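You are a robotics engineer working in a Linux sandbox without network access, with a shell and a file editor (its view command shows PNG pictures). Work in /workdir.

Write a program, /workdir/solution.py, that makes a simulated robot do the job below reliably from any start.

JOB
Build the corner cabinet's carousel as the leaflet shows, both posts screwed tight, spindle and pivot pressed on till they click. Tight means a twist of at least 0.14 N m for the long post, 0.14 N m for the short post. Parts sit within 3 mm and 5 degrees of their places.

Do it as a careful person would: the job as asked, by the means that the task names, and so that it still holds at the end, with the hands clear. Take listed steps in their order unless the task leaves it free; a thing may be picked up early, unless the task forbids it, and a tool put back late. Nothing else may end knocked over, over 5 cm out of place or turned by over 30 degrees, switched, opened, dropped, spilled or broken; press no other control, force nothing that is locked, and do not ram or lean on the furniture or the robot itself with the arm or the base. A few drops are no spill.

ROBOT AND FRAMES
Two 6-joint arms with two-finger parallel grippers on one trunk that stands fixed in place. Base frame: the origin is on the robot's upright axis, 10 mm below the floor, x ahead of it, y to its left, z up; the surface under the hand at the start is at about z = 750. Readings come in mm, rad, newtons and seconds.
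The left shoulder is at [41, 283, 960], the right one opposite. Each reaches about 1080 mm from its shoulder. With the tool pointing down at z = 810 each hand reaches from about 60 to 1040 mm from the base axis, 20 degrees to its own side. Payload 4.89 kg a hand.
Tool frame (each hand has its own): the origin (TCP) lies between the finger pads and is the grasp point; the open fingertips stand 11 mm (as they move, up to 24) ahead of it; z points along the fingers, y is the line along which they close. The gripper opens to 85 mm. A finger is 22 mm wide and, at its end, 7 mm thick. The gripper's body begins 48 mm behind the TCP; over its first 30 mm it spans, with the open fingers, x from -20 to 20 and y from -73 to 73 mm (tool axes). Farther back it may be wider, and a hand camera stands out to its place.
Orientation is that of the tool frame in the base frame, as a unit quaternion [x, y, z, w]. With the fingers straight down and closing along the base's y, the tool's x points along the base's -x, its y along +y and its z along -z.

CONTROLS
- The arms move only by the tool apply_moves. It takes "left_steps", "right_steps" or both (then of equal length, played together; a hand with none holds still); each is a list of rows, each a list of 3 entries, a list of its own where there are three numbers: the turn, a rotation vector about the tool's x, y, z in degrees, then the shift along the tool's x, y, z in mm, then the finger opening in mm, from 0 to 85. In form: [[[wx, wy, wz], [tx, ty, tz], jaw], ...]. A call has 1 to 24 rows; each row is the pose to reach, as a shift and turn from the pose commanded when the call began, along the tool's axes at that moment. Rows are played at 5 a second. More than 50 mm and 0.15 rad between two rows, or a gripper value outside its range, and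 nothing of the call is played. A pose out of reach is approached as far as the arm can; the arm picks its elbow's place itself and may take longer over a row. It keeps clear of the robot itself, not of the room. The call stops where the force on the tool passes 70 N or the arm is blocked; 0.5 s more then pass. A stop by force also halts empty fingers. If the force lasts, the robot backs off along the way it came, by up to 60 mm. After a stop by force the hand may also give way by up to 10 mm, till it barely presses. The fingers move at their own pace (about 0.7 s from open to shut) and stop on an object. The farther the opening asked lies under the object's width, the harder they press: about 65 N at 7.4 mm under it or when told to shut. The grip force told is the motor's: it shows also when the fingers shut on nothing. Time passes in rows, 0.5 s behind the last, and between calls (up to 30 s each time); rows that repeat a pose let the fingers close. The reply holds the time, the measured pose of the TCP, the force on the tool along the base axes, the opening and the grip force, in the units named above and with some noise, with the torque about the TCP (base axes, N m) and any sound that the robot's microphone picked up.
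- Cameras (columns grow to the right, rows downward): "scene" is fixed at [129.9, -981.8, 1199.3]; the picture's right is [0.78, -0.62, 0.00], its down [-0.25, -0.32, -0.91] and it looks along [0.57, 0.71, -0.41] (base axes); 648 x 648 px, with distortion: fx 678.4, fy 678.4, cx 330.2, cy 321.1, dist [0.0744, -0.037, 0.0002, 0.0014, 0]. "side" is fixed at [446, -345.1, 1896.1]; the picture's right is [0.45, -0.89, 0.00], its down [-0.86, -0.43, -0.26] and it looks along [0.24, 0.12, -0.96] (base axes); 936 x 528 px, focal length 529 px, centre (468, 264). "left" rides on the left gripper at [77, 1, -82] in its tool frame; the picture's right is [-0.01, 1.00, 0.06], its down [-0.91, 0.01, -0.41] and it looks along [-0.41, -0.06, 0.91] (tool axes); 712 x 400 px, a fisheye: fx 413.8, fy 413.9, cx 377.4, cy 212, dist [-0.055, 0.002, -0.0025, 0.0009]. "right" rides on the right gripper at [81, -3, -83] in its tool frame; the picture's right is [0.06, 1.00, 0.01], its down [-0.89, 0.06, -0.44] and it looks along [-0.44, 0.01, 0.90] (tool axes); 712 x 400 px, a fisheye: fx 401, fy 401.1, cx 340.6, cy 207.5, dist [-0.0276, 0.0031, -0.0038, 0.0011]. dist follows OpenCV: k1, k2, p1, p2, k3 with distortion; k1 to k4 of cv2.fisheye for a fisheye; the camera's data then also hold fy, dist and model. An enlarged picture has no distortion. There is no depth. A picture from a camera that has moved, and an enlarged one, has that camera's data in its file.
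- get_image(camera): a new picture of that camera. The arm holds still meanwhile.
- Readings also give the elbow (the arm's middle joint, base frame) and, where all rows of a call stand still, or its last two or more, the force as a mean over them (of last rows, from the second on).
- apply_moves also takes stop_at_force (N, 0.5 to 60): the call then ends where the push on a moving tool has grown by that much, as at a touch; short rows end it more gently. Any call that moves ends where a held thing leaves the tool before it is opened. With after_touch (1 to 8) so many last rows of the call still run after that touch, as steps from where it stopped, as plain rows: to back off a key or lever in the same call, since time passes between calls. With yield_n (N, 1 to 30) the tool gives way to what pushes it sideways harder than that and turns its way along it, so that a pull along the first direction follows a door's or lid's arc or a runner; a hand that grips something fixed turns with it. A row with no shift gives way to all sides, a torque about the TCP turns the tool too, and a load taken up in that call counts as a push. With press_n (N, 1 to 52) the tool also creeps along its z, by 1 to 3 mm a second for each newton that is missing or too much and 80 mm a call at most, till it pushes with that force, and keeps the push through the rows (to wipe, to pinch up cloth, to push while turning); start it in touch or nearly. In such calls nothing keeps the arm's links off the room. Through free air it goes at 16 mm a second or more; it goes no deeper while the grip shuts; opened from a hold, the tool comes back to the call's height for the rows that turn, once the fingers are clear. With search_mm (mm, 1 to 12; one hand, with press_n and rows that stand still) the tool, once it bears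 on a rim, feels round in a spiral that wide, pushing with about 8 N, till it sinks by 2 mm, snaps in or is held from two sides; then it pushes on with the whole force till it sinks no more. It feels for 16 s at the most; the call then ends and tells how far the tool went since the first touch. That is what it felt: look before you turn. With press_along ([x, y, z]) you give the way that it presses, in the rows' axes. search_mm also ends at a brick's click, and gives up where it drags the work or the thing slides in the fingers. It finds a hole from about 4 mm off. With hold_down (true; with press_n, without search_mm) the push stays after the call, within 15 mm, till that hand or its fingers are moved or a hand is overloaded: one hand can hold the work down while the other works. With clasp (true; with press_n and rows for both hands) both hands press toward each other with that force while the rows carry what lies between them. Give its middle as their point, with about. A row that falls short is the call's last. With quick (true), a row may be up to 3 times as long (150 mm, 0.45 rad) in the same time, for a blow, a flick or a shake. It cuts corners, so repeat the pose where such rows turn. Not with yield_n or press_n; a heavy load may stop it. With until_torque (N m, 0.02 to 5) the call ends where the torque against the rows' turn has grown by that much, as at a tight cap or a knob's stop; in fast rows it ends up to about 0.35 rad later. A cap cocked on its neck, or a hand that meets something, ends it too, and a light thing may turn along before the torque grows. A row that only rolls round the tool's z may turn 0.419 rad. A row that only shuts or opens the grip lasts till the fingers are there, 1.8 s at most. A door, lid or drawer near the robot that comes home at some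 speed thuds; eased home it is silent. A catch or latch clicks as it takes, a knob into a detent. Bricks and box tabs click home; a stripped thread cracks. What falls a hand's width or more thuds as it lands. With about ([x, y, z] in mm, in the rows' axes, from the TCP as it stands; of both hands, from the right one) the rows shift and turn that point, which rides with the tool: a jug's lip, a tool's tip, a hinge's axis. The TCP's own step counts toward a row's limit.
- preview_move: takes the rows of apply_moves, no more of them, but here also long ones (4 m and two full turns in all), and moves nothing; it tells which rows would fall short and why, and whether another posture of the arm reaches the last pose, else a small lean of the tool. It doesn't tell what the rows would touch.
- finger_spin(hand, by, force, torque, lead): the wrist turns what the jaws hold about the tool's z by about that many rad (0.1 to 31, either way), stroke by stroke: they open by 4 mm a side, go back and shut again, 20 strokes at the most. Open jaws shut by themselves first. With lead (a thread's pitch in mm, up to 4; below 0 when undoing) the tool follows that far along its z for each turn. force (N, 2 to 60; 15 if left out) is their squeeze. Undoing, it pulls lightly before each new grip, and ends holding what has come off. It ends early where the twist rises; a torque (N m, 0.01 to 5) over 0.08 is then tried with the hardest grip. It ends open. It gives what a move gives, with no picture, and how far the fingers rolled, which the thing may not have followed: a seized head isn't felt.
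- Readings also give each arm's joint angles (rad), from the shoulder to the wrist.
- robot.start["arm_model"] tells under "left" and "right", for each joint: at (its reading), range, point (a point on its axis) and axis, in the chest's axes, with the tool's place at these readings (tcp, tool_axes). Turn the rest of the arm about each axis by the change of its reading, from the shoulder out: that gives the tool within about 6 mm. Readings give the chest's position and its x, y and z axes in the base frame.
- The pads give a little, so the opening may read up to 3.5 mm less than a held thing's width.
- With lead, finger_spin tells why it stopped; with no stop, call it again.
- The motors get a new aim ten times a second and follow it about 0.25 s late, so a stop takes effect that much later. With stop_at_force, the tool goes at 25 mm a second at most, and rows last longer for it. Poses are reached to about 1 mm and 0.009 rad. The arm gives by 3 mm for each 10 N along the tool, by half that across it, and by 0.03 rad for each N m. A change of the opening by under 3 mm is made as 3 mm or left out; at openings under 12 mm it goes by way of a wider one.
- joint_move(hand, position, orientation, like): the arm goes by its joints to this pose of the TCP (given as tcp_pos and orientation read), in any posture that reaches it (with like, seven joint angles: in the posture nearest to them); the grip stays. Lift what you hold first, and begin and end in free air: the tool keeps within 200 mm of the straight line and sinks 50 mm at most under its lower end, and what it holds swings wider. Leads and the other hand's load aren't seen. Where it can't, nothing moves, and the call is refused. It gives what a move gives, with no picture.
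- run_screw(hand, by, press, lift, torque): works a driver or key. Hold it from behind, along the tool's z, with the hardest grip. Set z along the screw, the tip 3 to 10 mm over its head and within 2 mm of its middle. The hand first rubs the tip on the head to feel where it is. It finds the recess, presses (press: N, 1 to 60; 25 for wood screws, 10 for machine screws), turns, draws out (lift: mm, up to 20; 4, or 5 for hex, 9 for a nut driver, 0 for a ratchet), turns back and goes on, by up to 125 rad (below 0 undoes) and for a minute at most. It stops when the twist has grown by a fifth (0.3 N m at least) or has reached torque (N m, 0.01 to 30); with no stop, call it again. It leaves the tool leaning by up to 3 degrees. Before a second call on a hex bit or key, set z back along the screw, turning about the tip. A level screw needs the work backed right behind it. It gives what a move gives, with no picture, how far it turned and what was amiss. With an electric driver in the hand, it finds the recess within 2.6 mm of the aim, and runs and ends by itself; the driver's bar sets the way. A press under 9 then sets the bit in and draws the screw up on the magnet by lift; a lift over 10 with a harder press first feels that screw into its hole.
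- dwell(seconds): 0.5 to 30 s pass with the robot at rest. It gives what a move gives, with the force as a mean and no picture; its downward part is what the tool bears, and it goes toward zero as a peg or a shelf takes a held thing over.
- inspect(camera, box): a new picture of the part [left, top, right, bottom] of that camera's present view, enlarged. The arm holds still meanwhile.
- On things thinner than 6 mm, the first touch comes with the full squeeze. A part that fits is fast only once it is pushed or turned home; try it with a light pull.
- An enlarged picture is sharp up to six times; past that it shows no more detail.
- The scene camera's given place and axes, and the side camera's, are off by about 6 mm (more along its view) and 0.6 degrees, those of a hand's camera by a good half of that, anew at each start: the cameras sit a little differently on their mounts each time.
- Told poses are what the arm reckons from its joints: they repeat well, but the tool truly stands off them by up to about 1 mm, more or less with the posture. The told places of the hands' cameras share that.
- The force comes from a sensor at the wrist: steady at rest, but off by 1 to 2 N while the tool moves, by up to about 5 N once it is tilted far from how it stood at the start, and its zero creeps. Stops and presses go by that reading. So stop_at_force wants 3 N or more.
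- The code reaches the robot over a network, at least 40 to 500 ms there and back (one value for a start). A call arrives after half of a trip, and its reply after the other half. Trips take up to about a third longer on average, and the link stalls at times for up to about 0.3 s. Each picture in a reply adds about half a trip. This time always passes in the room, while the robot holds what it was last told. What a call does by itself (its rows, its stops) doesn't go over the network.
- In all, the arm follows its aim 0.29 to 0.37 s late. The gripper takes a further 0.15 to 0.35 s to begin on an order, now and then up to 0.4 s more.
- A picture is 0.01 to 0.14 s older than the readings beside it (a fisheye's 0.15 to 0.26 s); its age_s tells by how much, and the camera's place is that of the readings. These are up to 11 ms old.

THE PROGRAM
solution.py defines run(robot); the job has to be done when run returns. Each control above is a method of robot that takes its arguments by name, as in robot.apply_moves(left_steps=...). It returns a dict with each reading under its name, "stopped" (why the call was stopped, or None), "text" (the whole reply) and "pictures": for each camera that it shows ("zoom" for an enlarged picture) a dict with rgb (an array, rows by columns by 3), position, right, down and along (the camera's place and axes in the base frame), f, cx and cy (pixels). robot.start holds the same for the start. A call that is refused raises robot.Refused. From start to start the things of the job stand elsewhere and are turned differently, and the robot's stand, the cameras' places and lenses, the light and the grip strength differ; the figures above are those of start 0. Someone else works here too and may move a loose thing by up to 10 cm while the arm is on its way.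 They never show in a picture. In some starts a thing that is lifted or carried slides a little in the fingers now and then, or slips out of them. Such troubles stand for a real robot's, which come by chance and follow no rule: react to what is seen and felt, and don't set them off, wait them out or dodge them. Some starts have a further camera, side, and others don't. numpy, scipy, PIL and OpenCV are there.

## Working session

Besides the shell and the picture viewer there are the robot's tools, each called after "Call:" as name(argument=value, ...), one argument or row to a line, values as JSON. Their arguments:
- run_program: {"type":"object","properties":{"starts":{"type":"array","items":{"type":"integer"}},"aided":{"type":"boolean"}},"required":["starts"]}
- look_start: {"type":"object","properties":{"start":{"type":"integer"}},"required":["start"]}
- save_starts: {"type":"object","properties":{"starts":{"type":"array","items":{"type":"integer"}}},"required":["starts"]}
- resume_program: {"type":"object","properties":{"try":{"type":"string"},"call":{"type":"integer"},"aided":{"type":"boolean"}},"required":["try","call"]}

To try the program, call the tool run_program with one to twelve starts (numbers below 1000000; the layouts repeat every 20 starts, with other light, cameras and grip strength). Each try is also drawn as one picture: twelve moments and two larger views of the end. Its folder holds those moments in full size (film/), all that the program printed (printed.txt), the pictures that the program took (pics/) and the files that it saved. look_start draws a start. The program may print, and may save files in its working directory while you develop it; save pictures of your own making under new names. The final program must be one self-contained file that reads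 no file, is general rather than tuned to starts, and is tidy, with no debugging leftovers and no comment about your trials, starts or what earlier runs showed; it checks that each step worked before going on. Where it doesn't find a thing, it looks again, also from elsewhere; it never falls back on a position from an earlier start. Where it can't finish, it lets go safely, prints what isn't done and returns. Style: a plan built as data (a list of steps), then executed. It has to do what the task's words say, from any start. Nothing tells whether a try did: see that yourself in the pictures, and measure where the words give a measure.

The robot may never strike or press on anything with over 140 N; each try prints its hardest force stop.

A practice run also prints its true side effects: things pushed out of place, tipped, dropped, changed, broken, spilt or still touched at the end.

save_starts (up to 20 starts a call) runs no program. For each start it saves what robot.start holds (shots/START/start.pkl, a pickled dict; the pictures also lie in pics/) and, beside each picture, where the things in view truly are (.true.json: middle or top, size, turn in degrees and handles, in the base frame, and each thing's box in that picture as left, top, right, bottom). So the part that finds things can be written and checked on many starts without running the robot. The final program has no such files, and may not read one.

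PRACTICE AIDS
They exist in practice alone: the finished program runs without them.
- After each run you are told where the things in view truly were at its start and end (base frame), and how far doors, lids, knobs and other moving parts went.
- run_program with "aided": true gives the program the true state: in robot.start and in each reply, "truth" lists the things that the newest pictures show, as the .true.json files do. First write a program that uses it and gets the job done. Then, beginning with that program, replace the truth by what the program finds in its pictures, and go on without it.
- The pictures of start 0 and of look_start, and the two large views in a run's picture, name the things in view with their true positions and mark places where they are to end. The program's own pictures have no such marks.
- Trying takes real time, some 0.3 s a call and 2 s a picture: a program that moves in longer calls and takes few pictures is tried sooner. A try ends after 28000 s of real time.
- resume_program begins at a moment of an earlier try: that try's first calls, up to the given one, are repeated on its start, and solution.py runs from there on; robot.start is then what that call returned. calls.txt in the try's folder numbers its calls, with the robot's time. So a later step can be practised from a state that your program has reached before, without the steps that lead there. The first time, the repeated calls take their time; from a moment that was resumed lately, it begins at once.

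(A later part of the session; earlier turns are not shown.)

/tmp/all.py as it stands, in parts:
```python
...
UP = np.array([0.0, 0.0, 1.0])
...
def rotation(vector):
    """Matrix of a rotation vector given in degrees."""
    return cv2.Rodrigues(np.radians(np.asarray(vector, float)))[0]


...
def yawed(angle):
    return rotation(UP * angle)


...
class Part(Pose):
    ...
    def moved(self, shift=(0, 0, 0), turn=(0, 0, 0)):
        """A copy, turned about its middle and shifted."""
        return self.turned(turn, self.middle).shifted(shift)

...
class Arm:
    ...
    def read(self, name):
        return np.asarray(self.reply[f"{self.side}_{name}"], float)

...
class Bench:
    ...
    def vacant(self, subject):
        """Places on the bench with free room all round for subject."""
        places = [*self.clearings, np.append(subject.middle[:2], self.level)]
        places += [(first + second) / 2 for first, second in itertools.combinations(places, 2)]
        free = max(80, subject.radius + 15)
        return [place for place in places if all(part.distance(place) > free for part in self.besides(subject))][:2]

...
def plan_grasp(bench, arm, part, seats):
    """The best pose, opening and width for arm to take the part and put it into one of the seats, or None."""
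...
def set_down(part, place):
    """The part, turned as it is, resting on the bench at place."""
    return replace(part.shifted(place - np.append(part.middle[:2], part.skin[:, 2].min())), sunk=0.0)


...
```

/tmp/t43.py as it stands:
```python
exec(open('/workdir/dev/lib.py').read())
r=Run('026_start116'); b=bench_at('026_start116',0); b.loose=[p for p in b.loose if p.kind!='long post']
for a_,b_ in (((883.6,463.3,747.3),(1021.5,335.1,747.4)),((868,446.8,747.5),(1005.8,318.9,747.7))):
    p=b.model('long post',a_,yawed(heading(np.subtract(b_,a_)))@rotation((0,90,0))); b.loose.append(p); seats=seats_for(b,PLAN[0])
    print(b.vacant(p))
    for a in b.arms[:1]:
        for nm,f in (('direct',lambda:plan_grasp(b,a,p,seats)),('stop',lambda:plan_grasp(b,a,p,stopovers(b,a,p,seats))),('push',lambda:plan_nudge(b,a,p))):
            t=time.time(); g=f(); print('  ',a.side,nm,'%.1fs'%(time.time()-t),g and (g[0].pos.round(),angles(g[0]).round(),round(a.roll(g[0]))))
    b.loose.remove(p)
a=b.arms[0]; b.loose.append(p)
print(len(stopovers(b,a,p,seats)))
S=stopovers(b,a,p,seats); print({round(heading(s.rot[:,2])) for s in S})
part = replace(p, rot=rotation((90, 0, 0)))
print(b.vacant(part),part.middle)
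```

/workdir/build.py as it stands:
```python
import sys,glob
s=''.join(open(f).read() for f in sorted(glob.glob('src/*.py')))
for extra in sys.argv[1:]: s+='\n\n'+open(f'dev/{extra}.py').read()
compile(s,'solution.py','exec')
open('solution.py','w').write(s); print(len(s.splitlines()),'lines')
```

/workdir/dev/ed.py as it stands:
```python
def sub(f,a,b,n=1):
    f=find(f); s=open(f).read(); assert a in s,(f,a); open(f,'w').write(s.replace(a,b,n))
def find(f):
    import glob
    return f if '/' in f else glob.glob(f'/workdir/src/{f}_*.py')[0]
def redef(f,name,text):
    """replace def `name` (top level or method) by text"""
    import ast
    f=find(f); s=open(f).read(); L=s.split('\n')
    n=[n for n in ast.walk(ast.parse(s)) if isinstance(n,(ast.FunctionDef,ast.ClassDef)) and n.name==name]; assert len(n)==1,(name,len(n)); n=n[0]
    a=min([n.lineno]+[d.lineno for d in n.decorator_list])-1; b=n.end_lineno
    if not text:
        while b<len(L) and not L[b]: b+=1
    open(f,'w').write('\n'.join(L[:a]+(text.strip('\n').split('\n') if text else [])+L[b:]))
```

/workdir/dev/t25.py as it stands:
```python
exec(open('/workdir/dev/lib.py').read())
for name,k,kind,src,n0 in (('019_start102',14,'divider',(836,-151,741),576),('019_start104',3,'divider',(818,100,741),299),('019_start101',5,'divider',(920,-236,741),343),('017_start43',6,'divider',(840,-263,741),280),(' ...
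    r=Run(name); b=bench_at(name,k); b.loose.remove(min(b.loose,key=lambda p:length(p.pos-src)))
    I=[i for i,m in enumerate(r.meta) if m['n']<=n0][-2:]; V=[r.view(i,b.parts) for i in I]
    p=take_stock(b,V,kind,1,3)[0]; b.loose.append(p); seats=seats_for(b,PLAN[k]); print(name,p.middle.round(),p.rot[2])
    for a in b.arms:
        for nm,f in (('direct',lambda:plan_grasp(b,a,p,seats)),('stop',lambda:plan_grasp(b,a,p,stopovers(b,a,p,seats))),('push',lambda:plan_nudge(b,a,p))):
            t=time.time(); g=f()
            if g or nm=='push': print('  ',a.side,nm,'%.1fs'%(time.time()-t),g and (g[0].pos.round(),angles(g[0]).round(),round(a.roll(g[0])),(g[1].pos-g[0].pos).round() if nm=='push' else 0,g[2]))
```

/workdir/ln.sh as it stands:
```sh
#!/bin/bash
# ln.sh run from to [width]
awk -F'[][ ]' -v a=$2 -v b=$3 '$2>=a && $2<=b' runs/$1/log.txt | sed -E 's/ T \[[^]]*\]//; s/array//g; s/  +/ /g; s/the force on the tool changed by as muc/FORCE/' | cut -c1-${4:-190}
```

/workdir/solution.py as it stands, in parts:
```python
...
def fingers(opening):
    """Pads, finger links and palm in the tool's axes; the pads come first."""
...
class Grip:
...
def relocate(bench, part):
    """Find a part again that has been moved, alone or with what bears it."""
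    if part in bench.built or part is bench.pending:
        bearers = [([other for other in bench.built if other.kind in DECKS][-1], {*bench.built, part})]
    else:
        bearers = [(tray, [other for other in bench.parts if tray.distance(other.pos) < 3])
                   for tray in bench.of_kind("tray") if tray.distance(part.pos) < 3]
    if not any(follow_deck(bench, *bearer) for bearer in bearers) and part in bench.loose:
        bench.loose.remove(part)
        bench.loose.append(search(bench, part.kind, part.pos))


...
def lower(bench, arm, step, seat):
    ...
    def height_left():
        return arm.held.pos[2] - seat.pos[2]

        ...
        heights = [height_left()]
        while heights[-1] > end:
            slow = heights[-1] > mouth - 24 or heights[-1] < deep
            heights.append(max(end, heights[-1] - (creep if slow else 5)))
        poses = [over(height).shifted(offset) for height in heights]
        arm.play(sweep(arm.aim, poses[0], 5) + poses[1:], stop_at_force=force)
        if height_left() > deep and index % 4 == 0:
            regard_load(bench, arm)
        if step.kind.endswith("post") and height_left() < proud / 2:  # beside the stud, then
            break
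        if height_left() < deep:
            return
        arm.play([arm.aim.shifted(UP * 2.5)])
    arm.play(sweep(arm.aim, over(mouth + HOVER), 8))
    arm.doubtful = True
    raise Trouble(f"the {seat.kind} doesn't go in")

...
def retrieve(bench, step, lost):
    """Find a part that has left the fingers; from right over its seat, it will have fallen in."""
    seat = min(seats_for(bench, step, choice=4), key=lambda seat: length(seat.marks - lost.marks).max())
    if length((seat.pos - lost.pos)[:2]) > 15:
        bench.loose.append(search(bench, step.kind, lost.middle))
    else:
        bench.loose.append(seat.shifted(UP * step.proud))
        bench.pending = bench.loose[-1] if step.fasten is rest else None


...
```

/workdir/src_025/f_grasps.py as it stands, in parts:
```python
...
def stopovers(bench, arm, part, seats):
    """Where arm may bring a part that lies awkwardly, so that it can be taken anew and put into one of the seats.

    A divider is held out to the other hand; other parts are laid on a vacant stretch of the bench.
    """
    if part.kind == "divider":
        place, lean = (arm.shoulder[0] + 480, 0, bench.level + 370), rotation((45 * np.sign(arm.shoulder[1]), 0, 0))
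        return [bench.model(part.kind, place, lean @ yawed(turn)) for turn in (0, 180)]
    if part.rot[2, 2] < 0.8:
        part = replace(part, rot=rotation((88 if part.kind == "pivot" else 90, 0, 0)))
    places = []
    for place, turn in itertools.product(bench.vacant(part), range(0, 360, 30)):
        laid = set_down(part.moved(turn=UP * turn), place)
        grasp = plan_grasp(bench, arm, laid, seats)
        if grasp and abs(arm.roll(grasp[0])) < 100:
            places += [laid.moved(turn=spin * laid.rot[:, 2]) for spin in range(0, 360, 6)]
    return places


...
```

```bash
cd /workdir && cat > /tmp/e.py <<'EOF'
exec(open('dev/ed.py').read())
sub('f','''    if part.rot[2, 2] < 0.8:
        part = replace(part, rot=rotation((88 if part.kind == "pivot" else 90, 0, 0)))
    places = []
    for place, turn in itertools.product(bench.vacant(part), range(0, 360, 30)):
        laid = set_down(part.moved(turn=UP * turn), place)
        grasp = plan_grasp(bench, arm, laid, seats)
''','''    rot = rotation((88 if part.kind == "pivot" else 90, 0, 0)) if part.rot[2, 2] < 0.8 else part.rot
    cleared, places = copy.copy(bench), []
    cleared.loose = [other for other in bench.loose if other is not part]
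    for place, turn in itertools.product(bench.vacant(part), range(0, 360, 30)):
        laid = set_down(replace(part, rot=yawed(turn) @ rot), place)
        grasp = plan_grasp(cleared, arm, laid, seats)
''')
EOF
python3 /tmp/e.py; python3 /tmp/t43.py | head -10
```

```text
[array([952.63, 399.12, 735.03])]
   left direct 0.1s None
   left stop 7.8s (array([975., 378., 762.]), array([-43.,  15.,   0.]), -51)
   left push 3.7s (array([951., 442., 760.]), array([ 2., -0.,  0.]), -8)
[array([937.08, 382.68, 735.03])]
   left direct 0.1s None
   left stop 6.1s (array([977., 346., 762.]), array([-43.,  15.,   0.]), -49)
   left push 3.8s (array([936., 425., 760.]), array([ 2., -0.,  0.]), -7)
420
{-90, -120, -150, 180, 150, 120, 90}
```

```bash
cd /workdir && ./ln.sh 026_start115 72 100 160
```

```text
[72 188] l 12 [881.86 152.29 949.71] [-11.9 0.1 -0.2] F [-0.1 0.6 0.8] o 36.7 0.0 
[73 188] PIN long post [0.78] [880.9 152.2 744.4] d [-0.7 -0.4 0.3] r [-0. 0. -0.] 
[74 191] l 8 {'stop_at_force': 6} [881.16 152.19 910.21] [-11.9 0.1 -0.2] F [0.7 1. 0.6] o 36.7 0.0 
[75 192] l 2 [881.16 152.19 910.21] [-11.9 0.1 -0.2] F [0.7 1. 0.7] o 25.7 65.6 
[76 194] l 3 [882.06 151.69 919.91] [-11.9 0.1 -0.2] F [ 0.1 0.5 -1.2] o 25.7 65.3 
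[77 195] l 4 [881.66 151.79 949.41] [-11.9 0.1 -0.2] F [ 0. 1.1 -1.5] o 25.7 65.6 
[78 201] l 24 [ 471.47 -205.09 986.81] [-45.5 0.3 -0.3] F [ 0.5 1. -0.9] o 25.7 65.7 
[80 204] l 8 [ 471.57 -206.29 987.71] [4.2 0.2 0. ] F [-0.1 1.1 -1.2] o 25.7 65.7 
[81 204] PIN base [0.94 0.93] [ 473.7 -206.1 742.3] d [ 1.4 -0.3 0.7] r [ 0. -0. 0.] err [ 0.7 -0.1 0.3] yaw -0.6 tilt 0
[82 204] HELD long post [0.66, 0.49] d [-1.4 -0.6 0.2] r [-0.1 0.5 0. ] 
[83 207] l 2 [ 473.17 -206.09 966.01] [ 4.6 0.5 -0.1] F [-0.3 0.6 -0.6] o 25.7 65.3 
[84 211] l 18 {'stop_at_force': 8} [ 473.37 -205.59 944.71] [ 4.6 0.4 -0.2] F [-0.2 2.1 6.2] o 25.7 65.7 
[85 213] l 4 [ 473.57 -205.79 970.01] [ 4.6 0.5 -0.2] F [ 0.5 0.4 -1.4] o 25.7 65.9 
[85 213] TROUBLE the long post doesn't go in
[85 213] STEP 0 long post cpu 71
[86 215] l 6 [ 473.67 -205.89 988.32] [39.3 0.8 -0.2] F [ 0.4 1.4 -1.6] o 25.7 65.4 
[88 218] l 6 [ 473.67 -205.69 988.52] [ 4.6 0.8 -0. ] F [-0.1 1.2 -1.3] o 25.7 65.3 
[89 218] PIN base [0.95 0.93] [ 472.5 -205.4 742.3] d [-1.2 0.6 -0. ] r [0. 0. 0.] err [ 0.5 -0.4 0.3] yaw -0.6 tilt 0
[90 218] HELD long post [0.66, 0.62] d [-0.5 -0.5 0.1] r [-0.1 0.1 0. ] 
[91 224] r 17 [ 389.44 -346.46 1100.61] [55.6 25.1 0.2] F [0.1 1.4 0.1] o 85.2 0.1 
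[93 228] r 12 [ 552.76 -348.27 1100.36] [115.4 24.9 0.3] F [-1. 1.3 -0.2] o 85.2 0.0 
[95 234] r 24 [ 390.3 -525.42 1143. ] [-40.1 -0.2 0. ] F [-0.6 0.6 0. ] o 85.2 0.0 
[96 236] r 1 [ 390.49 -525.32 1142.9 ] [-40. -0.2 0. ] F [-0.7 0.5 -0.2] o 85.2 0.0 
[96 236] PIN base [0.84 0.91] [ 471. -205.1 741.9] d [-1.5 0.3 -0.4] r [-0. 0. 0.] err [-1. -0.1 -0.1] yaw -0.6 tilt 0
[96 236] OTHER long post [0.8] d [-0.2 -0.2 2.6] r [ 0.1 -0.1 0. ] SLID
[97 238] l 2 [ 471.77 -204.69 963.82] [ 4.6 0.8 -0. ] F [ 0.1 0.7 -0.6] o 25.7 65.7 
[98 242] l 18 {'stop_at_force': 8} [ 472.17 -205.19 944.81] [ 4.6 0.4 -0.1] F [0.5 1.4 1.2] o 25.7 65.6 FORCE 
[99 243] l 1 [ 472.17 -205.09 944.81] [ 4.6 0.4 -0.1] F [0.1 1.4 3.4] o 25.7 65.7 
[100 247] l 16 [ 472.67 -204.79 944.31] [-115.7 0.3 -0.1] F [-3.1 2.1 3.8] o 25.7 65.4 
```

```bash
cd /workdir && cat > /tmp/e.py <<'EOF'
exec(open('dev/ed.py').read())
sub('g',"height_left() < proud / 2:  # beside the stud, then","height_left() < 1.5:  # beside the stud, then")
sub('g','''    """Find a part that has left the fingers; from right over its seat, it will have fallen in."""
''','''    """Find a part that has left the fingers; from right over its seat, it will have fallen in."""
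    print(f"The {lost.kind} has slipped out of the fingers.")
''')
sub('g','''    """Find a part again that has been moved, alone or with what bears it."""
''','''    """Find a part again that has been moved, alone or with what bears it."""
    print(f"Looking for the {part.kind} again.")
''')
EOF
python3 /tmp/e.py; awk 'length>120 {print FILENAME": "FNR}' src/*.py; python3 build.py && python3 -m pyflakes solution.py 2>&1 | head; cat > /tmp/unused.py <<'EOF'
import ast,re
s=open('/workdir/solution.py').read(); t=ast.parse(s)
names=set()
for n in ast.walk(t):
    if isinstance(n,(ast.FunctionDef,ast.ClassDef)): names.add(n.name)
    if isinstance(n,ast.Name) and isinstance(n.ctx,ast.Store): names.add(n.id)
    if isinstance(n,ast.Attribute) and isinstance(n.ctx,ast.Store): names.add(n.attr)
    if isinstance(n,ast.alias): names.add((n.asname or n.name).split('.')[0])
print([n for n in names if len(re.findall(r'\b'+n+r'\b',s))<2])
for f in ast.walk(t):
    if isinstance(f,ast.FunctionDef):
        used={n.id for n in ast.walk(f) if isinstance(n,ast.Name) and isinstance(n.ctx,ast.Load)}
        st={n.id for n in ast.walk(f) if isinstance(n,ast.Name) and isinstance(n.ctx,ast.Store)}|{a.arg for a in f.args.args}
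        u=st-used-{'_','self'}
        if u: print(f.name,u)
EOF
python3 /tmp/unused.py; python3 dev/t25.py 2>&1 | tail -32
```

```text
2082 lines
python3.13: No module named pyflakes
[]
rest {'seat', 'bench'}
019_start102 [ 735. -156.  740.] [0. 1. 0.]
   left push 11.5s None
   right push 5.4s (array([ 738., -154.,  768.]), array([146.,  20.,   0.]), 141, array([  -5., -100.,    0.]), True)
019_start104 [572.  -3. 786.] [-0.  1.  0.]
   left stop 0.1s (array([624.,   1., 808.]), array([-4., -0., -0.]), 21, 0, np.float64(33.79087015894474))
   left push 4.9s (array([558.,   3., 812.]), array([-28.,  -0.,   0.]), 0, array([-5., 25.,  0.]), True)
   right stop 0.2s (array([624.,   1., 808.]), array([176.,   0.,   0.]), 150, 0, np.float64(33.79087015894474))
   right push 4.9s (array([587.,   1., 812.]), array([27., -0.,  0.]), 0, array([-5., 25.,  0.]), True)
019_start101 [ 623. -152.  791.] [0.   0.85 0.53]
   left push 4.0s (array([ 571., -160.,  831.]), array([98., 25.,  0.]), 144, array([25.,  4.,  0.]), False)
   right push 3.9s (array([ 571., -160.,  831.]), array([98., 25.,  0.]), 96, array([25.,  4.,  0.]), False)
017_start43 [ 848. -279.  778.] [-0.04  0.74  0.67]
   left push 3.7s None
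   right push 3.6s (array([ 872., -302.,  820.]), array([46., -0.,  0.]), 47, array([-36.,  35.,   0.]), False)
017_start63 [684. -21. 758.] [-0.02  0.99 -0.13]
   left push 4.4s (array([709., -51., 790.]), array([40., -0.,  0.]), 66, array([-32.,  38.,   0.]), False)
   right push 4.4s (array([709., -51., 790.]), array([40., -0.,  0.]), 21, array([-32.,  38.,   0.]), False)
017_start47 [600.   1. 738.] [ 0.  1. -0.]
   left stop 0.1s (array([588.,  54., 760.]), array([94.,  0.,  0.]), 117, 0, np.float64(35.80254474067149))
   left push 4.5s (array([595.,   0., 764.]), array([-27.,  -0.,   0.]), 0, array([24.,  8.,  0.]), True)
   right push 4.3s (array([593.,  -1., 767.]), array([ 27., -20.,   0.]), 0, array([24.,  8.,  0.]), True)
```

```bash
cd /workdir && cp -r src src_027; ls runs/017_start41 | head; grep -c . runs/017_start41/calls.txt; tail -12 runs/017_start41/calls.txt | cut -c1-250
```

```text
calls.txt
film
film.png
fit_0049_base.jpg
fit_0051_base.jpg
fit_0072_long_post.jpg
fit_0074_long_post.jpg
fit_0077_long_post.jpg
fit_0084_base.jpg
fit_0086_base.jpg
681
670 1645.1 s apply_moves
671 1647.1 s apply_moves
672 1650.7 s apply_moves
673 1653.1 s apply_moves
674 1656.3 s apply_moves
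675 1657.9 s apply_moves
676 1659.7 s apply_moves
677 1660.9 s apply_moves
678 1661.6 s inspect
679 1663.9 s apply_moves
680 1664.6 s inspect
681 1668.6 s apply_moves
```

Call:
run_program(
  starts=[140,141,142,143,144,145,146,147,148,149,150,151],
)

```text
start 140: the program ran to its end; ended at 480 s after 186 calls; force stops 3, the hardest at 98 N; side effects: none; picture: runs/027_start140/film.png
truly, at the start (base frame, mm): carousel base middle [647.0, -164.0, 771.0], turned 101.0 degrees; thrust bearing middle [809.0, 144.0, 775.0], turned 42.0 degrees; carousel shelf middle [611.0, 96.0, 769.0], turned -79.0 degrees; shelf divider middle [825.0, -18.0, 779.0], turned 171.0 degrees; shelf divider middle [831.0, 16.0, 779.0], turned 171.0 degrees; shelf divider middle [836.0, 51.0, 779.0], turned 171.0 degrees; shelf divider middle [841.0, 86.0, 779.0], turned 171.0 degrees; lock ring middle [878.0, 135.0, 776.0], turned 173.0 degrees; spacer sleeve middle [831.0, 262.0, 800.0], turned 54.0 degrees; thrust bearing middle [839.0, -430.0, 775.0], turned 7.0 degrees; carousel shelf middle [626.0, -502.0, 769.0], turned -17.0 degrees; shelf divider middle [851.0, -251.0, 779.0], turned -168.0 degrees; shelf divider middle [858.0, -285.0, 779.0], turned -168.0 degrees; shelf divider middle [866.0, -320.0, 779.0], turned -168.0 degrees; shelf divider middle [873.0, -355.0, 779.0], turned -168.0 degrees; lock ring middle [909.0, -399.0, 776.0], turned 111.0 degrees
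truly, at the end (base frame, mm): carousel base middle [651.0, -169.0, 771.0], turned 101.0 degrees; thrust bearing middle [917.0, 302.0, 775.0], turned 35.0 degrees; carousel shelf middle [611.0, 96.0, 769.0], turned -79.0 degrees; shelf divider middle [913.0, 140.0, 779.0], turned 164.0 degrees; shelf divider middle [923.0, 174.0, 779.0], turned 164.0 degrees; shelf divider middle [933.0, 208.0, 779.0], turned 164.0 degrees; shelf divider middle [944.0, 244.0, 779.0], turned 164.0 degrees; lock ring middle [984.0, 287.0, 776.0], turned 170.0 degrees; spacer sleeve middle [954.0, 418.0, 800.0], turned 47.0 degrees; thrust bearing middle [839.0, -430.0, 775.0], turned 7.0 degrees; carousel shelf middle [626.0, -502.0, 769.0], turned -17.0 degrees; shelf divider middle [851.0, -251.0, 779.0], turned -168.0 degrees; shelf divider middle [858.0, -285.0, 779.0], turned -168.0 degrees; shelf divider middle [866.0, -320.0, 779.0], turned -168.0 degrees; shelf divider middle [873.0, -355.0, 779.0], turned -168.0 degrees; lock ring middle [909.0, -399.0, 776.0], turned 111.0 degrees
Looking for the long post again.
Looking for the long post again.
Looking for the long post again.
Stopped: no long post can be brought to its place. Not fitted: long post, bearing, shelf, divider, divider, divider, divider, lock ring, sleeve, short post, bearing, shelf, divider, divider, divider, divider, lock ring, spindle, pivot.

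start 141: the program ran to its end; ended at 1812 s after 680 calls; force stops 0; side effects: none; picture: runs/027_start141/film.png
truly, at the start (base frame, mm): carousel base middle [578.0, -119.0, 755.0], turned -56.0 degrees; thrust bearing middle [794.0, 215.0, 759.0], turned -138.0 degrees; carousel shelf middle [531.0, 188.0, 752.0], turned 85.0 degrees; shelf divider middle [854.0, 55.0, 762.0], turned -172.0 degrees; shelf divider middle [849.0, 92.0, 762.0], turned -172.0 degrees; shelf divider middle [843.0, 129.0, 762.0], turned -172.0 degrees; shelf divider middle [838.0, 166.0, 762.0], turned -172.0 degrees; lock ring middle [886.0, 219.0, 760.0], turned -110.0 degrees; spacer sleeve middle [717.0, 198.0, 781.0], turned -104.0 degrees; thrust bearing middle [898.0, -301.0, 759.0], turned 179.0 degrees; carousel shelf middle [645.0, -399.0, 752.0], turned -62.0 degrees; shelf divider middle [900.0, -126.0, 762.0], turned -170.0 degrees; shelf divider middle [907.0, -163.0, 762.0], turned -170.0 degrees; shelf divider middle [914.0, -199.0, 762.0], turned -170.0 degrees; shelf divider middle [920.0, -236.0, 762.0], turned -170.0 degrees; lock ring middle [982.0, -290.0, 760.0], turned -3.0 degrees
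truly, at the end (base frame, mm): carousel base middle [578.0, -119.0, 755.0], turned -56.0 degrees; thrust bearing middle [579.0, -119.0, 768.0], turned -74.0 degrees; carousel shelf middle [579.0, -119.0, 793.0], turned 125.0 degrees; shelf divider middle [644.0, -74.0, 962.0], turned -146.0 degrees; shelf divider middle [533.0, -52.0, 962.0], turned 125.0 degrees; shelf divider middle [645.0, -74.0, 803.0], turned 35.0 degrees; shelf divider middle [534.0, -54.0, 803.0], turned 124.0 degrees; lock ring middle [579.0, -119.0, 978.0], turned -135.0 degrees; spacer sleeve middle [579.0, -119.0, 873.0], turned -129.0 degrees; thrust bearing middle [579.0, -119.0, 928.0], turned -162.0 degrees; carousel shelf middle [578.0, -119.0, 952.0], turned -56.0 degrees; shelf divider middle [623.0, -184.0, 962.0], turned 124.0 degrees; shelf divider middle [513.0, -163.0, 962.0], turned -146.0 degrees; shelf divider middle [623.0, -184.0, 803.0], turned -56.0 degrees; shelf divider middle [513.0, -164.0, 803.0], turned -146.0 degrees; lock ring middle [578.0, -119.0, 818.0], turned 1.0 degrees
The carousel is built.

start 142: the program ran to its end; ended at 1767 s after 669 calls; force stops 0; side effects: none; picture: runs/027_start142/film.png
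truly, at the start (base frame, mm): carousel base middle [581.0, -82.0, 760.0], turned 102.0 degrees; thrust bearing middle [669.0, 197.0, 764.0], turned -41.0 degrees; carousel shelf middle [473.0, 191.0, 757.0], turned 169.0 degrees; shelf divider middle [791.0, 68.0, 768.0], turned -154.0 degrees; shelf divider middle [775.0, 101.0, 768.0], turned -154.0 degrees; shelf divider middle [758.0, 134.0, 768.0], turned -154.0 degrees; shelf divider middle [742.0, 167.0, 768.0], turned -154.0 degrees; lock ring middle [727.0, 245.0, 765.0], turned 78.0 degrees; spacer sleeve middle [627.0, 311.0, 791.0], turned -35.0 degrees; thrust bearing middle [822.0, -310.0, 764.0], turned 159.0 degrees; carousel shelf middle [592.0, -356.0, 757.0], turned -153.0 degrees; shelf divider middle [828.0, -115.0, 768.0], turned -168.0 degrees; shelf divider middle [836.0, -151.0, 768.0], turned -168.0 degrees; shelf divider middle [843.0, -187.0, 768.0], turned -168.0 degrees; shelf divider middle [851.0, -224.0, 768.0], turned -168.0 degrees; lock ring middle [903.0, -262.0, 765.0], turned -148.0 degrees
truly, at the end (base frame, mm): carousel base middle [581.0, -82.0, 760.0], turned 102.0 degrees; thrust bearing middle [582.0, -82.0, 774.0], turned -59.0 degrees; carousel shelf middle [581.0, -82.0, 798.0], turned 102.0 degrees; shelf divider middle [658.0, -66.0, 966.0], turned -168.0 degrees; shelf divider middle [565.0, -4.0, 966.0], turned 102.0 degrees; shelf divider middle [658.0, -67.0, 808.0], turned 12.0 degrees; shelf divider middle [566.0, -5.0, 808.0], turned 102.0 degrees; lock ring middle [582.0, -82.0, 824.0], turned 15.0 degrees; spacer sleeve middle [582.0, -82.0, 878.0], turned -68.0 degrees; thrust bearing middle [581.0, -82.0, 932.0], turned -173.0 degrees; carousel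 shelf middle [581.0, -82.0, 956.0], turned -78.0 degrees; shelf divider middle [597.0, -159.0, 966.0], turned -78.0 degrees; shelf divider middle [504.0, -98.0, 966.0], turned -168.0 degrees; shelf divider middle [597.0, -159.0, 808.0], turned -78.0 degrees; shelf divider middle [504.0, -98.0, 808.0], turned -168.0 degrees; lock ring middle [582.0, -82.0, 982.0], turned -101.0 degrees
The bearing has slipped out of the fingers.
The carousel is built.

start 143: the program ran to its end; ended at 1878 s after 674 calls; force stops 0; side effects: none; picture: runs/027_start143/film.png
truly, at the start (base frame, mm): carousel base middle [616.0, -167.0, 760.0], turned -56.0 degrees; thrust bearing middle [737.0, 173.0, 764.0], turned -80.0 degrees; carousel shelf middle [482.0, 159.0, 757.0], turned -94.0 degrees; shelf divider middle [773.0, -14.0, 768.0], turned 177.0 degrees; shelf divider middle [775.0, 23.0, 768.0], turned 177.0 degrees; shelf divider middle [777.0, 60.0, 768.0], turned 177.0 degrees; shelf divider middle [779.0, 97.0, 768.0], turned 177.0 degrees; lock ring middle [812.0, 146.0, 765.0], turned -47.0 degrees; spacer sleeve middle [750.0, 278.0, 790.0], turned 0.0 degrees; thrust bearing middle [879.0, -384.0, 764.0], turned 10.0 degrees; carousel shelf middle [619.0, -529.0, 757.0], turned -50.0 degrees; shelf divider middle [822.0, -231.0, 768.0], turned -149.0 degrees; shelf divider middle [841.0, -263.0, 768.0], turned -149.0 degrees; shelf divider middle [860.0, -294.0, 768.0], turned -149.0 degrees; shelf divider middle [879.0, -326.0, 768.0], turned -149.0 degrees; lock ring middle [947.0, -382.0, 765.0], turned -93.0 degrees
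truly, at the end (base frame, mm): carousel base middle [618.0, -168.0, 760.0], turned -57.0 degrees; thrust bearing middle [618.0, -168.0, 773.0], turned -112.0 degrees; carousel shelf middle [618.0, -168.0, 798.0], turned -56.0 degrees; shelf divider middle [553.0, -211.0, 965.0], turned -147.0 degrees; shelf divider middle [576.0, -103.0, 965.0], turned 123.0 degrees; shelf divider middle [683.0, -125.0, 808.0], turned 34.0 degrees; shelf divider middle [574.0, -103.0, 808.0], turned 124.0 degrees; lock ring middle [618.0, -168.0, 980.0], turned -58.0 degrees; spacer sleeve middle [617.0, -168.0, 877.0], turned -41.0 degrees; thrust bearing middle [618.0, -168.0, 931.0], turned 79.0 degrees; carousel shelf middle [619.0, -168.0, 955.0], turned -57.0 degrees; shelf divider middle [552.0, -212.0, 808.0], turned -146.0 degrees; shelf divider middle [662.0, -234.0, 808.0], turned -56.0 degrees; shelf divider middle [684.0, -125.0, 965.0], turned -147.0 degrees; shelf divider middle [662.0, -234.0, 965.0], turned 123.0 degrees; lock ring middle [618.0, -167.0, 823.0], turned -74.0 degrees
The carousel is built.

start 144: the program ran to its end; ended at 1729 s after 663 calls; force stops 0; side effects: none; picture: runs/027_start144/film.png
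truly, at the start (base frame, mm): carousel base middle [572.0, -64.0, 764.0], turned 177.0 degrees; thrust bearing middle [797.0, 184.0, 768.0], turned 77.0 degrees; carousel shelf middle [561.0, 268.0, 761.0], turned -171.0 degrees; shelf divider middle [798.0, -6.0, 772.0], turned 170.0 degrees; shelf divider middle [805.0, 29.0, 772.0], turned 170.0 degrees; shelf divider middle [811.0, 64.0, 772.0], turned 170.0 degrees; shelf divider middle [818.0, 99.0, 772.0], turned 170.0 degrees; lock ring middle [864.0, 172.0, 769.0], turned 7.0 degrees; spacer sleeve middle [812.0, 276.0, 793.0], turned 129.0 degrees; thrust bearing middle [727.0, -399.0, 768.0], turned 72.0 degrees; carousel shelf middle [508.0, -395.0, 761.0], turned -142.0 degrees; shelf divider middle [794.0, -225.0, 772.0], turned 175.0 degrees; shelf divider middle [791.0, -260.0, 772.0], turned 175.0 degrees; shelf divider middle [787.0, -296.0, 772.0], turned 175.0 degrees; shelf divider middle [784.0, -331.0, 772.0], turned 175.0 degrees; lock ring middle [805.0, -404.0, 769.0], turned 116.0 degrees
truly, at the end (base frame, mm): carousel base middle [571.0, -64.0, 764.0], turned 175.0 degrees; thrust bearing middle [571.0, -64.0, 929.0], turned 60.0 degrees; carousel shelf middle [571.0, -64.0, 953.0], turned 177.0 degrees; shelf divider middle [567.0, -139.0, 962.0], turned -93.0 degrees; shelf divider middle [575.0, 11.0, 962.0], turned 87.0 degrees; shelf divider middle [495.0, -60.0, 810.0], turned 177.0 degrees; shelf divider middle [576.0, 11.0, 810.0], turned 86.0 degrees; lock ring middle [571.0, -64.0, 977.0], turned -26.0 degrees; spacer sleeve middle [572.0, -64.0, 878.0], turned 96.0 degrees; thrust bearing middle [571.0, -64.0, 777.0], turned 99.0 degrees; carousel shelf middle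 [571.0, -64.0, 801.0], turned -3.0 degrees; shelf divider middle [646.0, -68.0, 962.0], turned 177.0 degrees; shelf divider middle [495.0, -60.0, 962.0], turned 177.0 degrees; shelf divider middle [567.0, -139.0, 810.0], turned -93.0 degrees; shelf divider middle [647.0, -69.0, 810.0], turned -3.0 degrees; lock ring middle [571.0, -64.0, 825.0], turned 127.0 degrees
The carousel is built.

start 145: the program ran to its end; ended at 1719 s after 700 calls; force stops 0; side effects: none; picture: runs/027_start145/film.png
truly, at the start (base frame, mm): carousel base middle [565.0, 27.0, 757.0], turned 162.0 degrees; thrust bearing middle [781.0, 296.0, 761.0], turned -65.0 degrees; carousel shelf middle [561.0, 324.0, 754.0], turned -74.0 degrees; shelf divider middle [851.0, 139.0, 765.0], turned -172.0 degrees; shelf divider middle [846.0, 176.0, 765.0], turned -172.0 degrees; shelf divider middle [841.0, 214.0, 765.0], turned -172.0 degrees; shelf divider middle [836.0, 251.0, 765.0], turned -172.0 degrees; lock ring middle [857.0, 326.0, 762.0], turned 106.0 degrees; spacer sleeve middle [771.0, 426.0, 788.0], turned 23.0 degrees; thrust bearing middle [890.0, -223.0, 761.0], turned 61.0 degrees; carousel shelf middle [622.0, -289.0, 754.0], turned -77.0 degrees; shelf divider middle [866.0, -54.0, 765.0], turned -162.0 degrees; shelf divider middle [878.0, -90.0, 765.0], turned -162.0 degrees; shelf divider middle [890.0, -126.0, 765.0], turned -162.0 degrees; shelf divider middle [902.0, -161.0, 765.0], turned -162.0 degrees; lock ring middle [958.0, -227.0, 762.0], turned -53.0 degrees
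truly, at the end (base frame, mm): carousel base middle [565.0, 26.0, 757.0], turned 162.0 degrees; thrust bearing middle [565.0, 26.0, 771.0], turned -98.0 degrees; carousel shelf middle [565.0, 26.0, 796.0], turned -108.0 degrees; shelf divider middle [490.0, 50.0, 966.0], turned 162.0 degrees; shelf divider middle [591.0, 102.0, 966.0], turned 72.0 degrees; shelf divider middle [488.0, 52.0, 806.0], turned 161.0 degrees; shelf divider middle [590.0, 102.0, 806.0], turned 71.0 degrees; lock ring middle [565.0, 26.0, 982.0], turned 43.0 degrees; spacer sleeve middle [565.0, 26.0, 877.0], turned -10.0 degrees; thrust bearing middle [566.0, 26.0, 931.0], turned 88.0 degrees; carousel shelf middle [565.0, 26.0, 956.0], turned -18.0 degrees; shelf divider middle [541.0, -50.0, 966.0], turned -108.0 degrees; shelf divider middle [641.0, 0.0, 966.0], turned 162.0 degrees; shelf divider middle [539.0, -50.0, 806.0], turned -109.0 degrees; shelf divider middle [641.0, 1.0, 806.0], turned -18.0 degrees; lock ring middle [566.0, 27.0, 821.0], turned -71.0 degrees
Looking for the lock ring again.
The carousel is built.

start 146: the program ran to its end; ended at 1824 s after 643 calls; force stops 0; side effects: none; picture: runs/027_start146/film.png
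truly, at the start (base frame, mm): carousel base middle [448.0, -227.0, 760.0], turned 78.0 degrees; thrust bearing middle [674.0, 63.0, 763.0], turned -118.0 degrees; carousel shelf middle [450.0, 131.0, 757.0], turned 35.0 degrees; shelf divider middle [684.0, -120.0, 767.0], turned 170.0 degrees; shelf divider middle [690.0, -85.0, 767.0], turned 170.0 degrees; shelf divider middle [696.0, -51.0, 767.0], turned 170.0 degrees; shelf divider middle [702.0, -16.0, 767.0], turned 170.0 degrees; lock ring middle [755.0, 46.0, 764.0], turned 64.0 degrees; spacer sleeve middle [695.0, 157.0, 788.0], turned 6.0 degrees; thrust bearing middle [625.0, -486.0, 763.0], turned -175.0 degrees; carousel shelf middle [364.0, -588.0, 757.0], turned -170.0 degrees; shelf divider middle [698.0, -340.0, 767.0], turned 171.0 degrees; shelf divider middle [692.0, -375.0, 767.0], turned 171.0 degrees; shelf divider middle [687.0, -409.0, 767.0], turned 171.0 degrees; shelf divider middle [682.0, -444.0, 767.0], turned 171.0 degrees; lock ring middle [721.0, -516.0, 764.0], turned 65.0 degrees
truly, at the end (base frame, mm): carousel base middle [449.0, -227.0, 760.0], turned 78.0 degrees; thrust bearing middle [449.0, -227.0, 922.0], turned -150.0 degrees; carousel shelf middle [449.0, -227.0, 945.0], turned -12.0 degrees; shelf divider middle [464.0, -155.0, 954.0], turned -102.0 degrees; shelf divider middle [374.0, -212.0, 954.0], turned 168.0 degrees; shelf divider middle [522.0, -242.0, 954.0], turned 168.0 degrees; shelf divider middle [434.0, -300.0, 954.0], turned -102.0 degrees; lock ring middle [449.0, -227.0, 969.0], turned 35.0 degrees; spacer sleeve middle [449.0, -227.0, 871.0], turned -36.0 degrees; thrust bearing middle [449.0, -226.0, 773.0], turned -172.0 degrees; carousel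 shelf middle [449.0, -227.0, 796.0], turned -102.0 degrees; shelf divider middle [434.0, -301.0, 805.0], turned -102.0 degrees; shelf divider middle [522.0, -242.0, 805.0], turned -12.0 degrees; shelf divider middle [377.0, -212.0, 805.0], turned 168.0 degrees; shelf divider middle [465.0, -154.0, 805.0], turned 78.0 degrees; lock ring middle [448.0, -226.0, 820.0], turned 38.0 degrees
The carousel is built.

start 147: the program ran to its end; ended at 1742 s after 691 calls; force stops 0; side effects: none; picture: runs/027_start147/film.png
truly, at the start (base frame, mm): carousel base middle [462.0, -170.0, 760.0], turned -76.0 degrees; thrust bearing middle [711.0, 92.0, 764.0], turned 159.0 degrees; carousel shelf middle [484.0, 157.0, 757.0], turned -172.0 degrees; shelf divider middle [780.0, -70.0, 767.0], turned -173.0 degrees; shelf divider middle [776.0, -33.0, 767.0], turned -173.0 degrees; shelf divider middle [772.0, 5.0, 767.0], turned -173.0 degrees; shelf divider middle [767.0, 42.0, 767.0], turned -173.0 degrees; lock ring middle [781.0, 131.0, 765.0], turned -166.0 degrees; spacer sleeve middle [707.0, 219.0, 790.0], turned 78.0 degrees; thrust bearing middle [721.0, -443.0, 764.0], turned -159.0 degrees; carousel shelf middle [458.0, -566.0, 757.0], turned -136.0 degrees; shelf divider middle [738.0, -260.0, 767.0], turned -172.0 degrees; shelf divider middle [743.0, -297.0, 767.0], turned -172.0 degrees; shelf divider middle [748.0, -335.0, 767.0], turned -172.0 degrees; shelf divider middle [753.0, -372.0, 767.0], turned -172.0 degrees; lock ring middle [793.0, -431.0, 765.0], turned 6.0 degrees
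truly, at the end (base frame, mm): carousel base middle [462.0, -170.0, 760.0], turned -79.0 degrees; thrust bearing middle [462.0, -170.0, 934.0], turned 128.0 degrees; carousel shelf middle [462.0, -170.0, 959.0], turned -166.0 degrees; shelf divider middle [385.0, -190.0, 969.0], turned -166.0 degrees; shelf divider middle [482.0, -247.0, 969.0], turned 104.0 degrees; shelf divider middle [540.0, -151.0, 808.0], turned 14.0 degrees; shelf divider middle [444.0, -92.0, 808.0], turned 104.0 degrees; lock ring middle [462.0, -170.0, 985.0], turned 163.0 degrees; spacer sleeve middle [462.0, -169.0, 880.0], turned 32.0 degrees; thrust bearing middle [462.0, -171.0, 773.0], turned -146.0 degrees; carousel shelf middle [462.0, -169.0, 798.0], turned -76.0 degrees; shelf divider middle [539.0, -151.0, 969.0], turned -166.0 degrees; shelf divider middle [481.0, -247.0, 808.0], turned -76.0 degrees; shelf divider middle [385.0, -188.0, 808.0], turned -166.0 degrees; shelf divider middle [442.0, -93.0, 969.0], turned -76.0 degrees; lock ring middle [462.0, -170.0, 824.0], turned 34.0 degrees
Looking for the pivot again.
The carousel is built.

start 148: the program ran to its end; ended at 1656 s after 651 calls; force stops 0; side effects: none; picture: runs/027_start148/film.png
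truly, at the start (base frame, mm): carousel base middle [581.0, -240.0, 765.0], turned -94.0 degrees; thrust bearing middle [867.0, -39.0, 768.0], turned -15.0 degrees; carousel shelf middle [630.0, 47.0, 762.0], turned 60.0 degrees; shelf divider middle [852.0, -216.0, 772.0], turned 166.0 degrees; shelf divider middle [861.0, -180.0, 772.0], turned 166.0 degrees; shelf divider middle [869.0, -144.0, 772.0], turned 166.0 degrees; shelf divider middle [878.0, -108.0, 772.0], turned 166.0 degrees; lock ring middle [939.0, -64.0, 769.0], turned -63.0 degrees; spacer sleeve middle [882.0, 76.0, 795.0], turned -137.0 degrees; thrust bearing middle [703.0, -604.0, 769.0], turned -39.0 degrees; carousel shelf middle [448.0, -584.0, 762.0], turned 96.0 degrees; shelf divider middle [792.0, -425.0, 772.0], turned 169.0 degrees; shelf divider middle [785.0, -461.0, 772.0], turned 169.0 degrees; shelf divider middle [777.0, -497.0, 772.0], turned 169.0 degrees; shelf divider middle [770.0, -534.0, 772.0], turned 169.0 degrees; lock ring middle [794.0, -593.0, 769.0], turned 1.0 degrees
truly, at the end (base frame, mm): carousel base middle [583.0, -240.0, 765.0], turned -97.0 degrees; thrust bearing middle [583.0, -239.0, 936.0], turned -64.0 degrees; carousel shelf middle [583.0, -240.0, 961.0], turned -4.0 degrees; shelf divider middle [588.0, -162.0, 971.0], turned -93.0 degrees; shelf divider middle [505.0, -235.0, 971.0], turned 176.0 degrees; shelf divider middle [662.0, -245.0, 971.0], turned 176.0 degrees; shelf divider middle [578.0, -319.0, 971.0], turned 86.0 degrees; lock ring middle [582.0, -240.0, 986.0], turned -82.0 degrees; spacer sleeve middle [582.0, -239.0, 883.0], turned -171.0 degrees; thrust bearing middle [583.0, -239.0, 778.0], turned -14.0 degrees; carousel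 shelf middle [583.0, -239.0, 803.0], turned -94.0 degrees; shelf divider middle [578.0, -317.0, 812.0], turned -94.0 degrees; shelf divider middle [662.0, -245.0, 812.0], turned 175.0 degrees; shelf divider middle [505.0, -234.0, 812.0], turned 176.0 degrees; shelf divider middle [590.0, -160.0, 812.0], turned 86.0 degrees; lock ring middle [583.0, -240.0, 828.0], turned 57.0 degrees
The carousel is built.

start 149: the program ran to its end; ended at 1821 s after 684 calls; force stops 0; side effects: none; picture: runs/027_start149/film.png
truly, at the start (base frame, mm): carousel base middle [508.0, -249.0, 765.0], turned -114.0 degrees; thrust bearing middle [812.0, -19.0, 769.0], turned 137.0 degrees; carousel shelf middle [599.0, 14.0, 762.0], turned -110.0 degrees; shelf divider middle [842.0, -171.0, 772.0], turned -5.0 degrees; shelf divider middle [845.0, -135.0, 772.0], turned 175.0 degrees; shelf divider middle [848.0, -99.0, 772.0], turned 175.0 degrees; shelf divider middle [851.0, -63.0, 772.0], turned 175.0 degrees; lock ring middle [885.0, -6.0, 770.0], turned 48.0 degrees; spacer sleeve middle [827.0, 115.0, 794.0], turned 93.0 degrees; thrust bearing middle [721.0, -545.0, 769.0], turned -70.0 degrees; carousel shelf middle [445.0, -569.0, 762.0], turned 27.0 degrees; shelf divider middle [767.0, -390.0, 772.0], turned 174.0 degrees; shelf divider middle [764.0, -426.0, 772.0], turned 174.0 degrees; shelf divider middle [760.0, -462.0, 772.0], turned 174.0 degrees; shelf divider middle [756.0, -498.0, 772.0], turned 174.0 degrees; lock ring middle [798.0, -551.0, 770.0], turned 173.0 degrees
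truly, at the end (base frame, mm): carousel base middle [509.0, -249.0, 765.0], turned -115.0 degrees; thrust bearing middle [510.0, -249.0, 932.0], turned -171.0 degrees; carousel shelf middle [509.0, -249.0, 955.0], turned -114.0 degrees; shelf divider middle [539.0, -179.0, 965.0], turned 67.0 degrees; shelf divider middle [439.0, -218.0, 965.0], turned 156.0 degrees; shelf divider middle [579.0, -280.0, 965.0], turned 156.0 degrees; shelf divider middle [478.0, -319.0, 965.0], turned -114.0 degrees; lock ring middle [509.0, -248.0, 980.0], turned 39.0 degrees; spacer sleeve middle [509.0, -248.0, 880.0], turned 54.0 degrees; thrust bearing middle [509.0, -249.0, 778.0], turned -94.0 degrees; carousel shelf middle [510.0, -249.0, 802.0], turned 66.0 degrees; shelf divider middle [479.0, -319.0, 811.0], turned -114.0 degrees; shelf divider middle [581.0, -281.0, 811.0], turned -24.0 degrees; shelf divider middle [440.0, -218.0, 811.0], turned 156.0 degrees; shelf divider middle [542.0, -178.0, 811.0], turned 66.0 degrees; lock ring middle [509.0, -249.0, 826.0], turned 119.0 degrees
Looking for the lock ring again.
The carousel is built.

start 150: the program ran to its end; ended at 1619 s after 676 calls; force stops 0; side effects: none; picture: runs/027_start150/film.png
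truly, at the start (base frame, mm): carousel base middle [602.0, -105.0, 759.0], turned -21.0 degrees; thrust bearing middle [825.0, 240.0, 762.0], turned -179.0 degrees; carousel shelf middle [559.0, 241.0, 756.0], turned -112.0 degrees; shelf divider middle [862.0, 58.0, 766.0], turned 177.0 degrees; shelf divider middle [864.0, 94.0, 766.0], turned 177.0 degrees; shelf divider middle [866.0, 129.0, 766.0], turned 177.0 degrees; shelf divider middle [868.0, 165.0, 766.0], turned 177.0 degrees; lock ring middle [905.0, 222.0, 763.0], turned 112.0 degrees; spacer sleeve middle [840.0, 340.0, 788.0], turned 34.0 degrees; thrust bearing middle [832.0, -308.0, 762.0], turned -94.0 degrees; carousel shelf middle [583.0, -445.0, 756.0], turned 83.0 degrees; shelf divider middle [860.0, -158.0, 766.0], turned -178.0 degrees; shelf divider middle [861.0, -194.0, 766.0], turned -178.0 degrees; shelf divider middle [863.0, -230.0, 766.0], turned -178.0 degrees; shelf divider middle [864.0, -265.0, 766.0], turned -178.0 degrees; lock ring middle [902.0, -338.0, 763.0], turned 35.0 degrees
truly, at the end (base frame, mm): carousel base middle [602.0, -104.0, 759.0], turned -22.0 degrees; thrust bearing middle [602.0, -104.0, 772.0], turned 144.0 degrees; carousel shelf middle [602.0, -104.0, 795.0], turned 158.0 degrees; shelf divider middle [531.0, -75.0, 957.0], turned 158.0 degrees; shelf divider middle [630.0, -33.0, 957.0], turned 68.0 degrees; shelf divider middle [532.0, -77.0, 805.0], turned 159.0 degrees; shelf divider middle [630.0, -34.0, 805.0], turned 69.0 degrees; lock ring middle [602.0, -105.0, 972.0], turned 55.0 degrees; spacer sleeve middle [602.0, -105.0, 872.0], turned -2.0 degrees; thrust bearing middle [602.0, -104.0, 924.0], turned -78.0 degrees; carousel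 shelf middle [602.0, -104.0, 948.0], turned 158.0 degrees; shelf divider middle [573.0, -174.0, 957.0], turned -112.0 degrees; shelf divider middle [672.0, -132.0, 957.0], turned 158.0 degrees; shelf divider middle [574.0, -176.0, 805.0], turned -112.0 degrees; shelf divider middle [674.0, -133.0, 805.0], turned -22.0 degrees; lock ring middle [602.0, -104.0, 820.0], turned 59.0 degrees
The carousel is built.

start 151: the program ran to its end; ended at 1448 s after 648 calls; force stops 0; side effects: none; picture: runs/027_start151/film.png
truly, at the start (base frame, mm): carousel base middle [597.0, -20.0, 760.0], turned 75.0 degrees; thrust bearing middle [734.0, 307.0, 764.0], turned -81.0 degrees; carousel shelf middle [530.0, 294.0, 757.0], turned -76.0 degrees; shelf divider middle [831.0, 143.0, 767.0], turned -164.0 degrees; shelf divider middle [821.0, 178.0, 767.0], turned -164.0 degrees; shelf divider middle [811.0, 212.0, 767.0], turned -164.0 degrees; shelf divider middle [801.0, 246.0, 767.0], turned -164.0 degrees; lock ring middle [804.0, 326.0, 765.0], turned 104.0 degrees; spacer sleeve middle [718.0, 402.0, 789.0], turned 41.0 degrees; thrust bearing middle [884.0, -269.0, 764.0], turned 15.0 degrees; carousel shelf middle [706.0, -450.0, 757.0], turned -57.0 degrees; shelf divider middle [877.0, -85.0, 767.0], turned -164.0 degrees; shelf divider middle [888.0, -119.0, 767.0], turned -164.0 degrees; shelf divider middle [898.0, -153.0, 767.0], turned -164.0 degrees; shelf divider middle [908.0, -187.0, 767.0], turned -164.0 degrees; lock ring middle [954.0, -225.0, 765.0], turned -114.0 degrees
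truly, at the end (base frame, mm): carousel base middle [598.0, -20.0, 760.0], turned 75.0 degrees; thrust bearing middle [597.0, -20.0, 773.0], turned -111.0 degrees; carousel shelf middle [598.0, -20.0, 796.0], turned 165.0 degrees; shelf divider middle [525.0, 1.0, 958.0], turned 164.0 degrees; shelf divider middle [619.0, 52.0, 958.0], turned 74.0 degrees; shelf divider middle [524.0, 0.0, 806.0], turned 165.0 degrees; shelf divider middle [618.0, 53.0, 806.0], turned 75.0 degrees; lock ring middle [598.0, -20.0, 821.0], turned 43.0 degrees; spacer sleeve middle [598.0, -20.0, 873.0], turned -5.0 degrees; thrust bearing middle [597.0, -20.0, 925.0], turned 44.0 degrees; carousel shelf middle [598.0, -20.0, 948.0], turned -16.0 degrees; shelf divider middle [577.0, -95.0, 958.0], turned -106.0 degrees; shelf divider middle [671.0, -40.0, 958.0], turned 164.0 degrees; shelf divider middle [578.0, -94.0, 806.0], turned -105.0 degrees; shelf divider middle [672.0, -41.0, 806.0], turned -15.0 degrees; lock ring middle [597.0, -20.0, 973.0], turned -84.0 degrees
The carousel is built.
```

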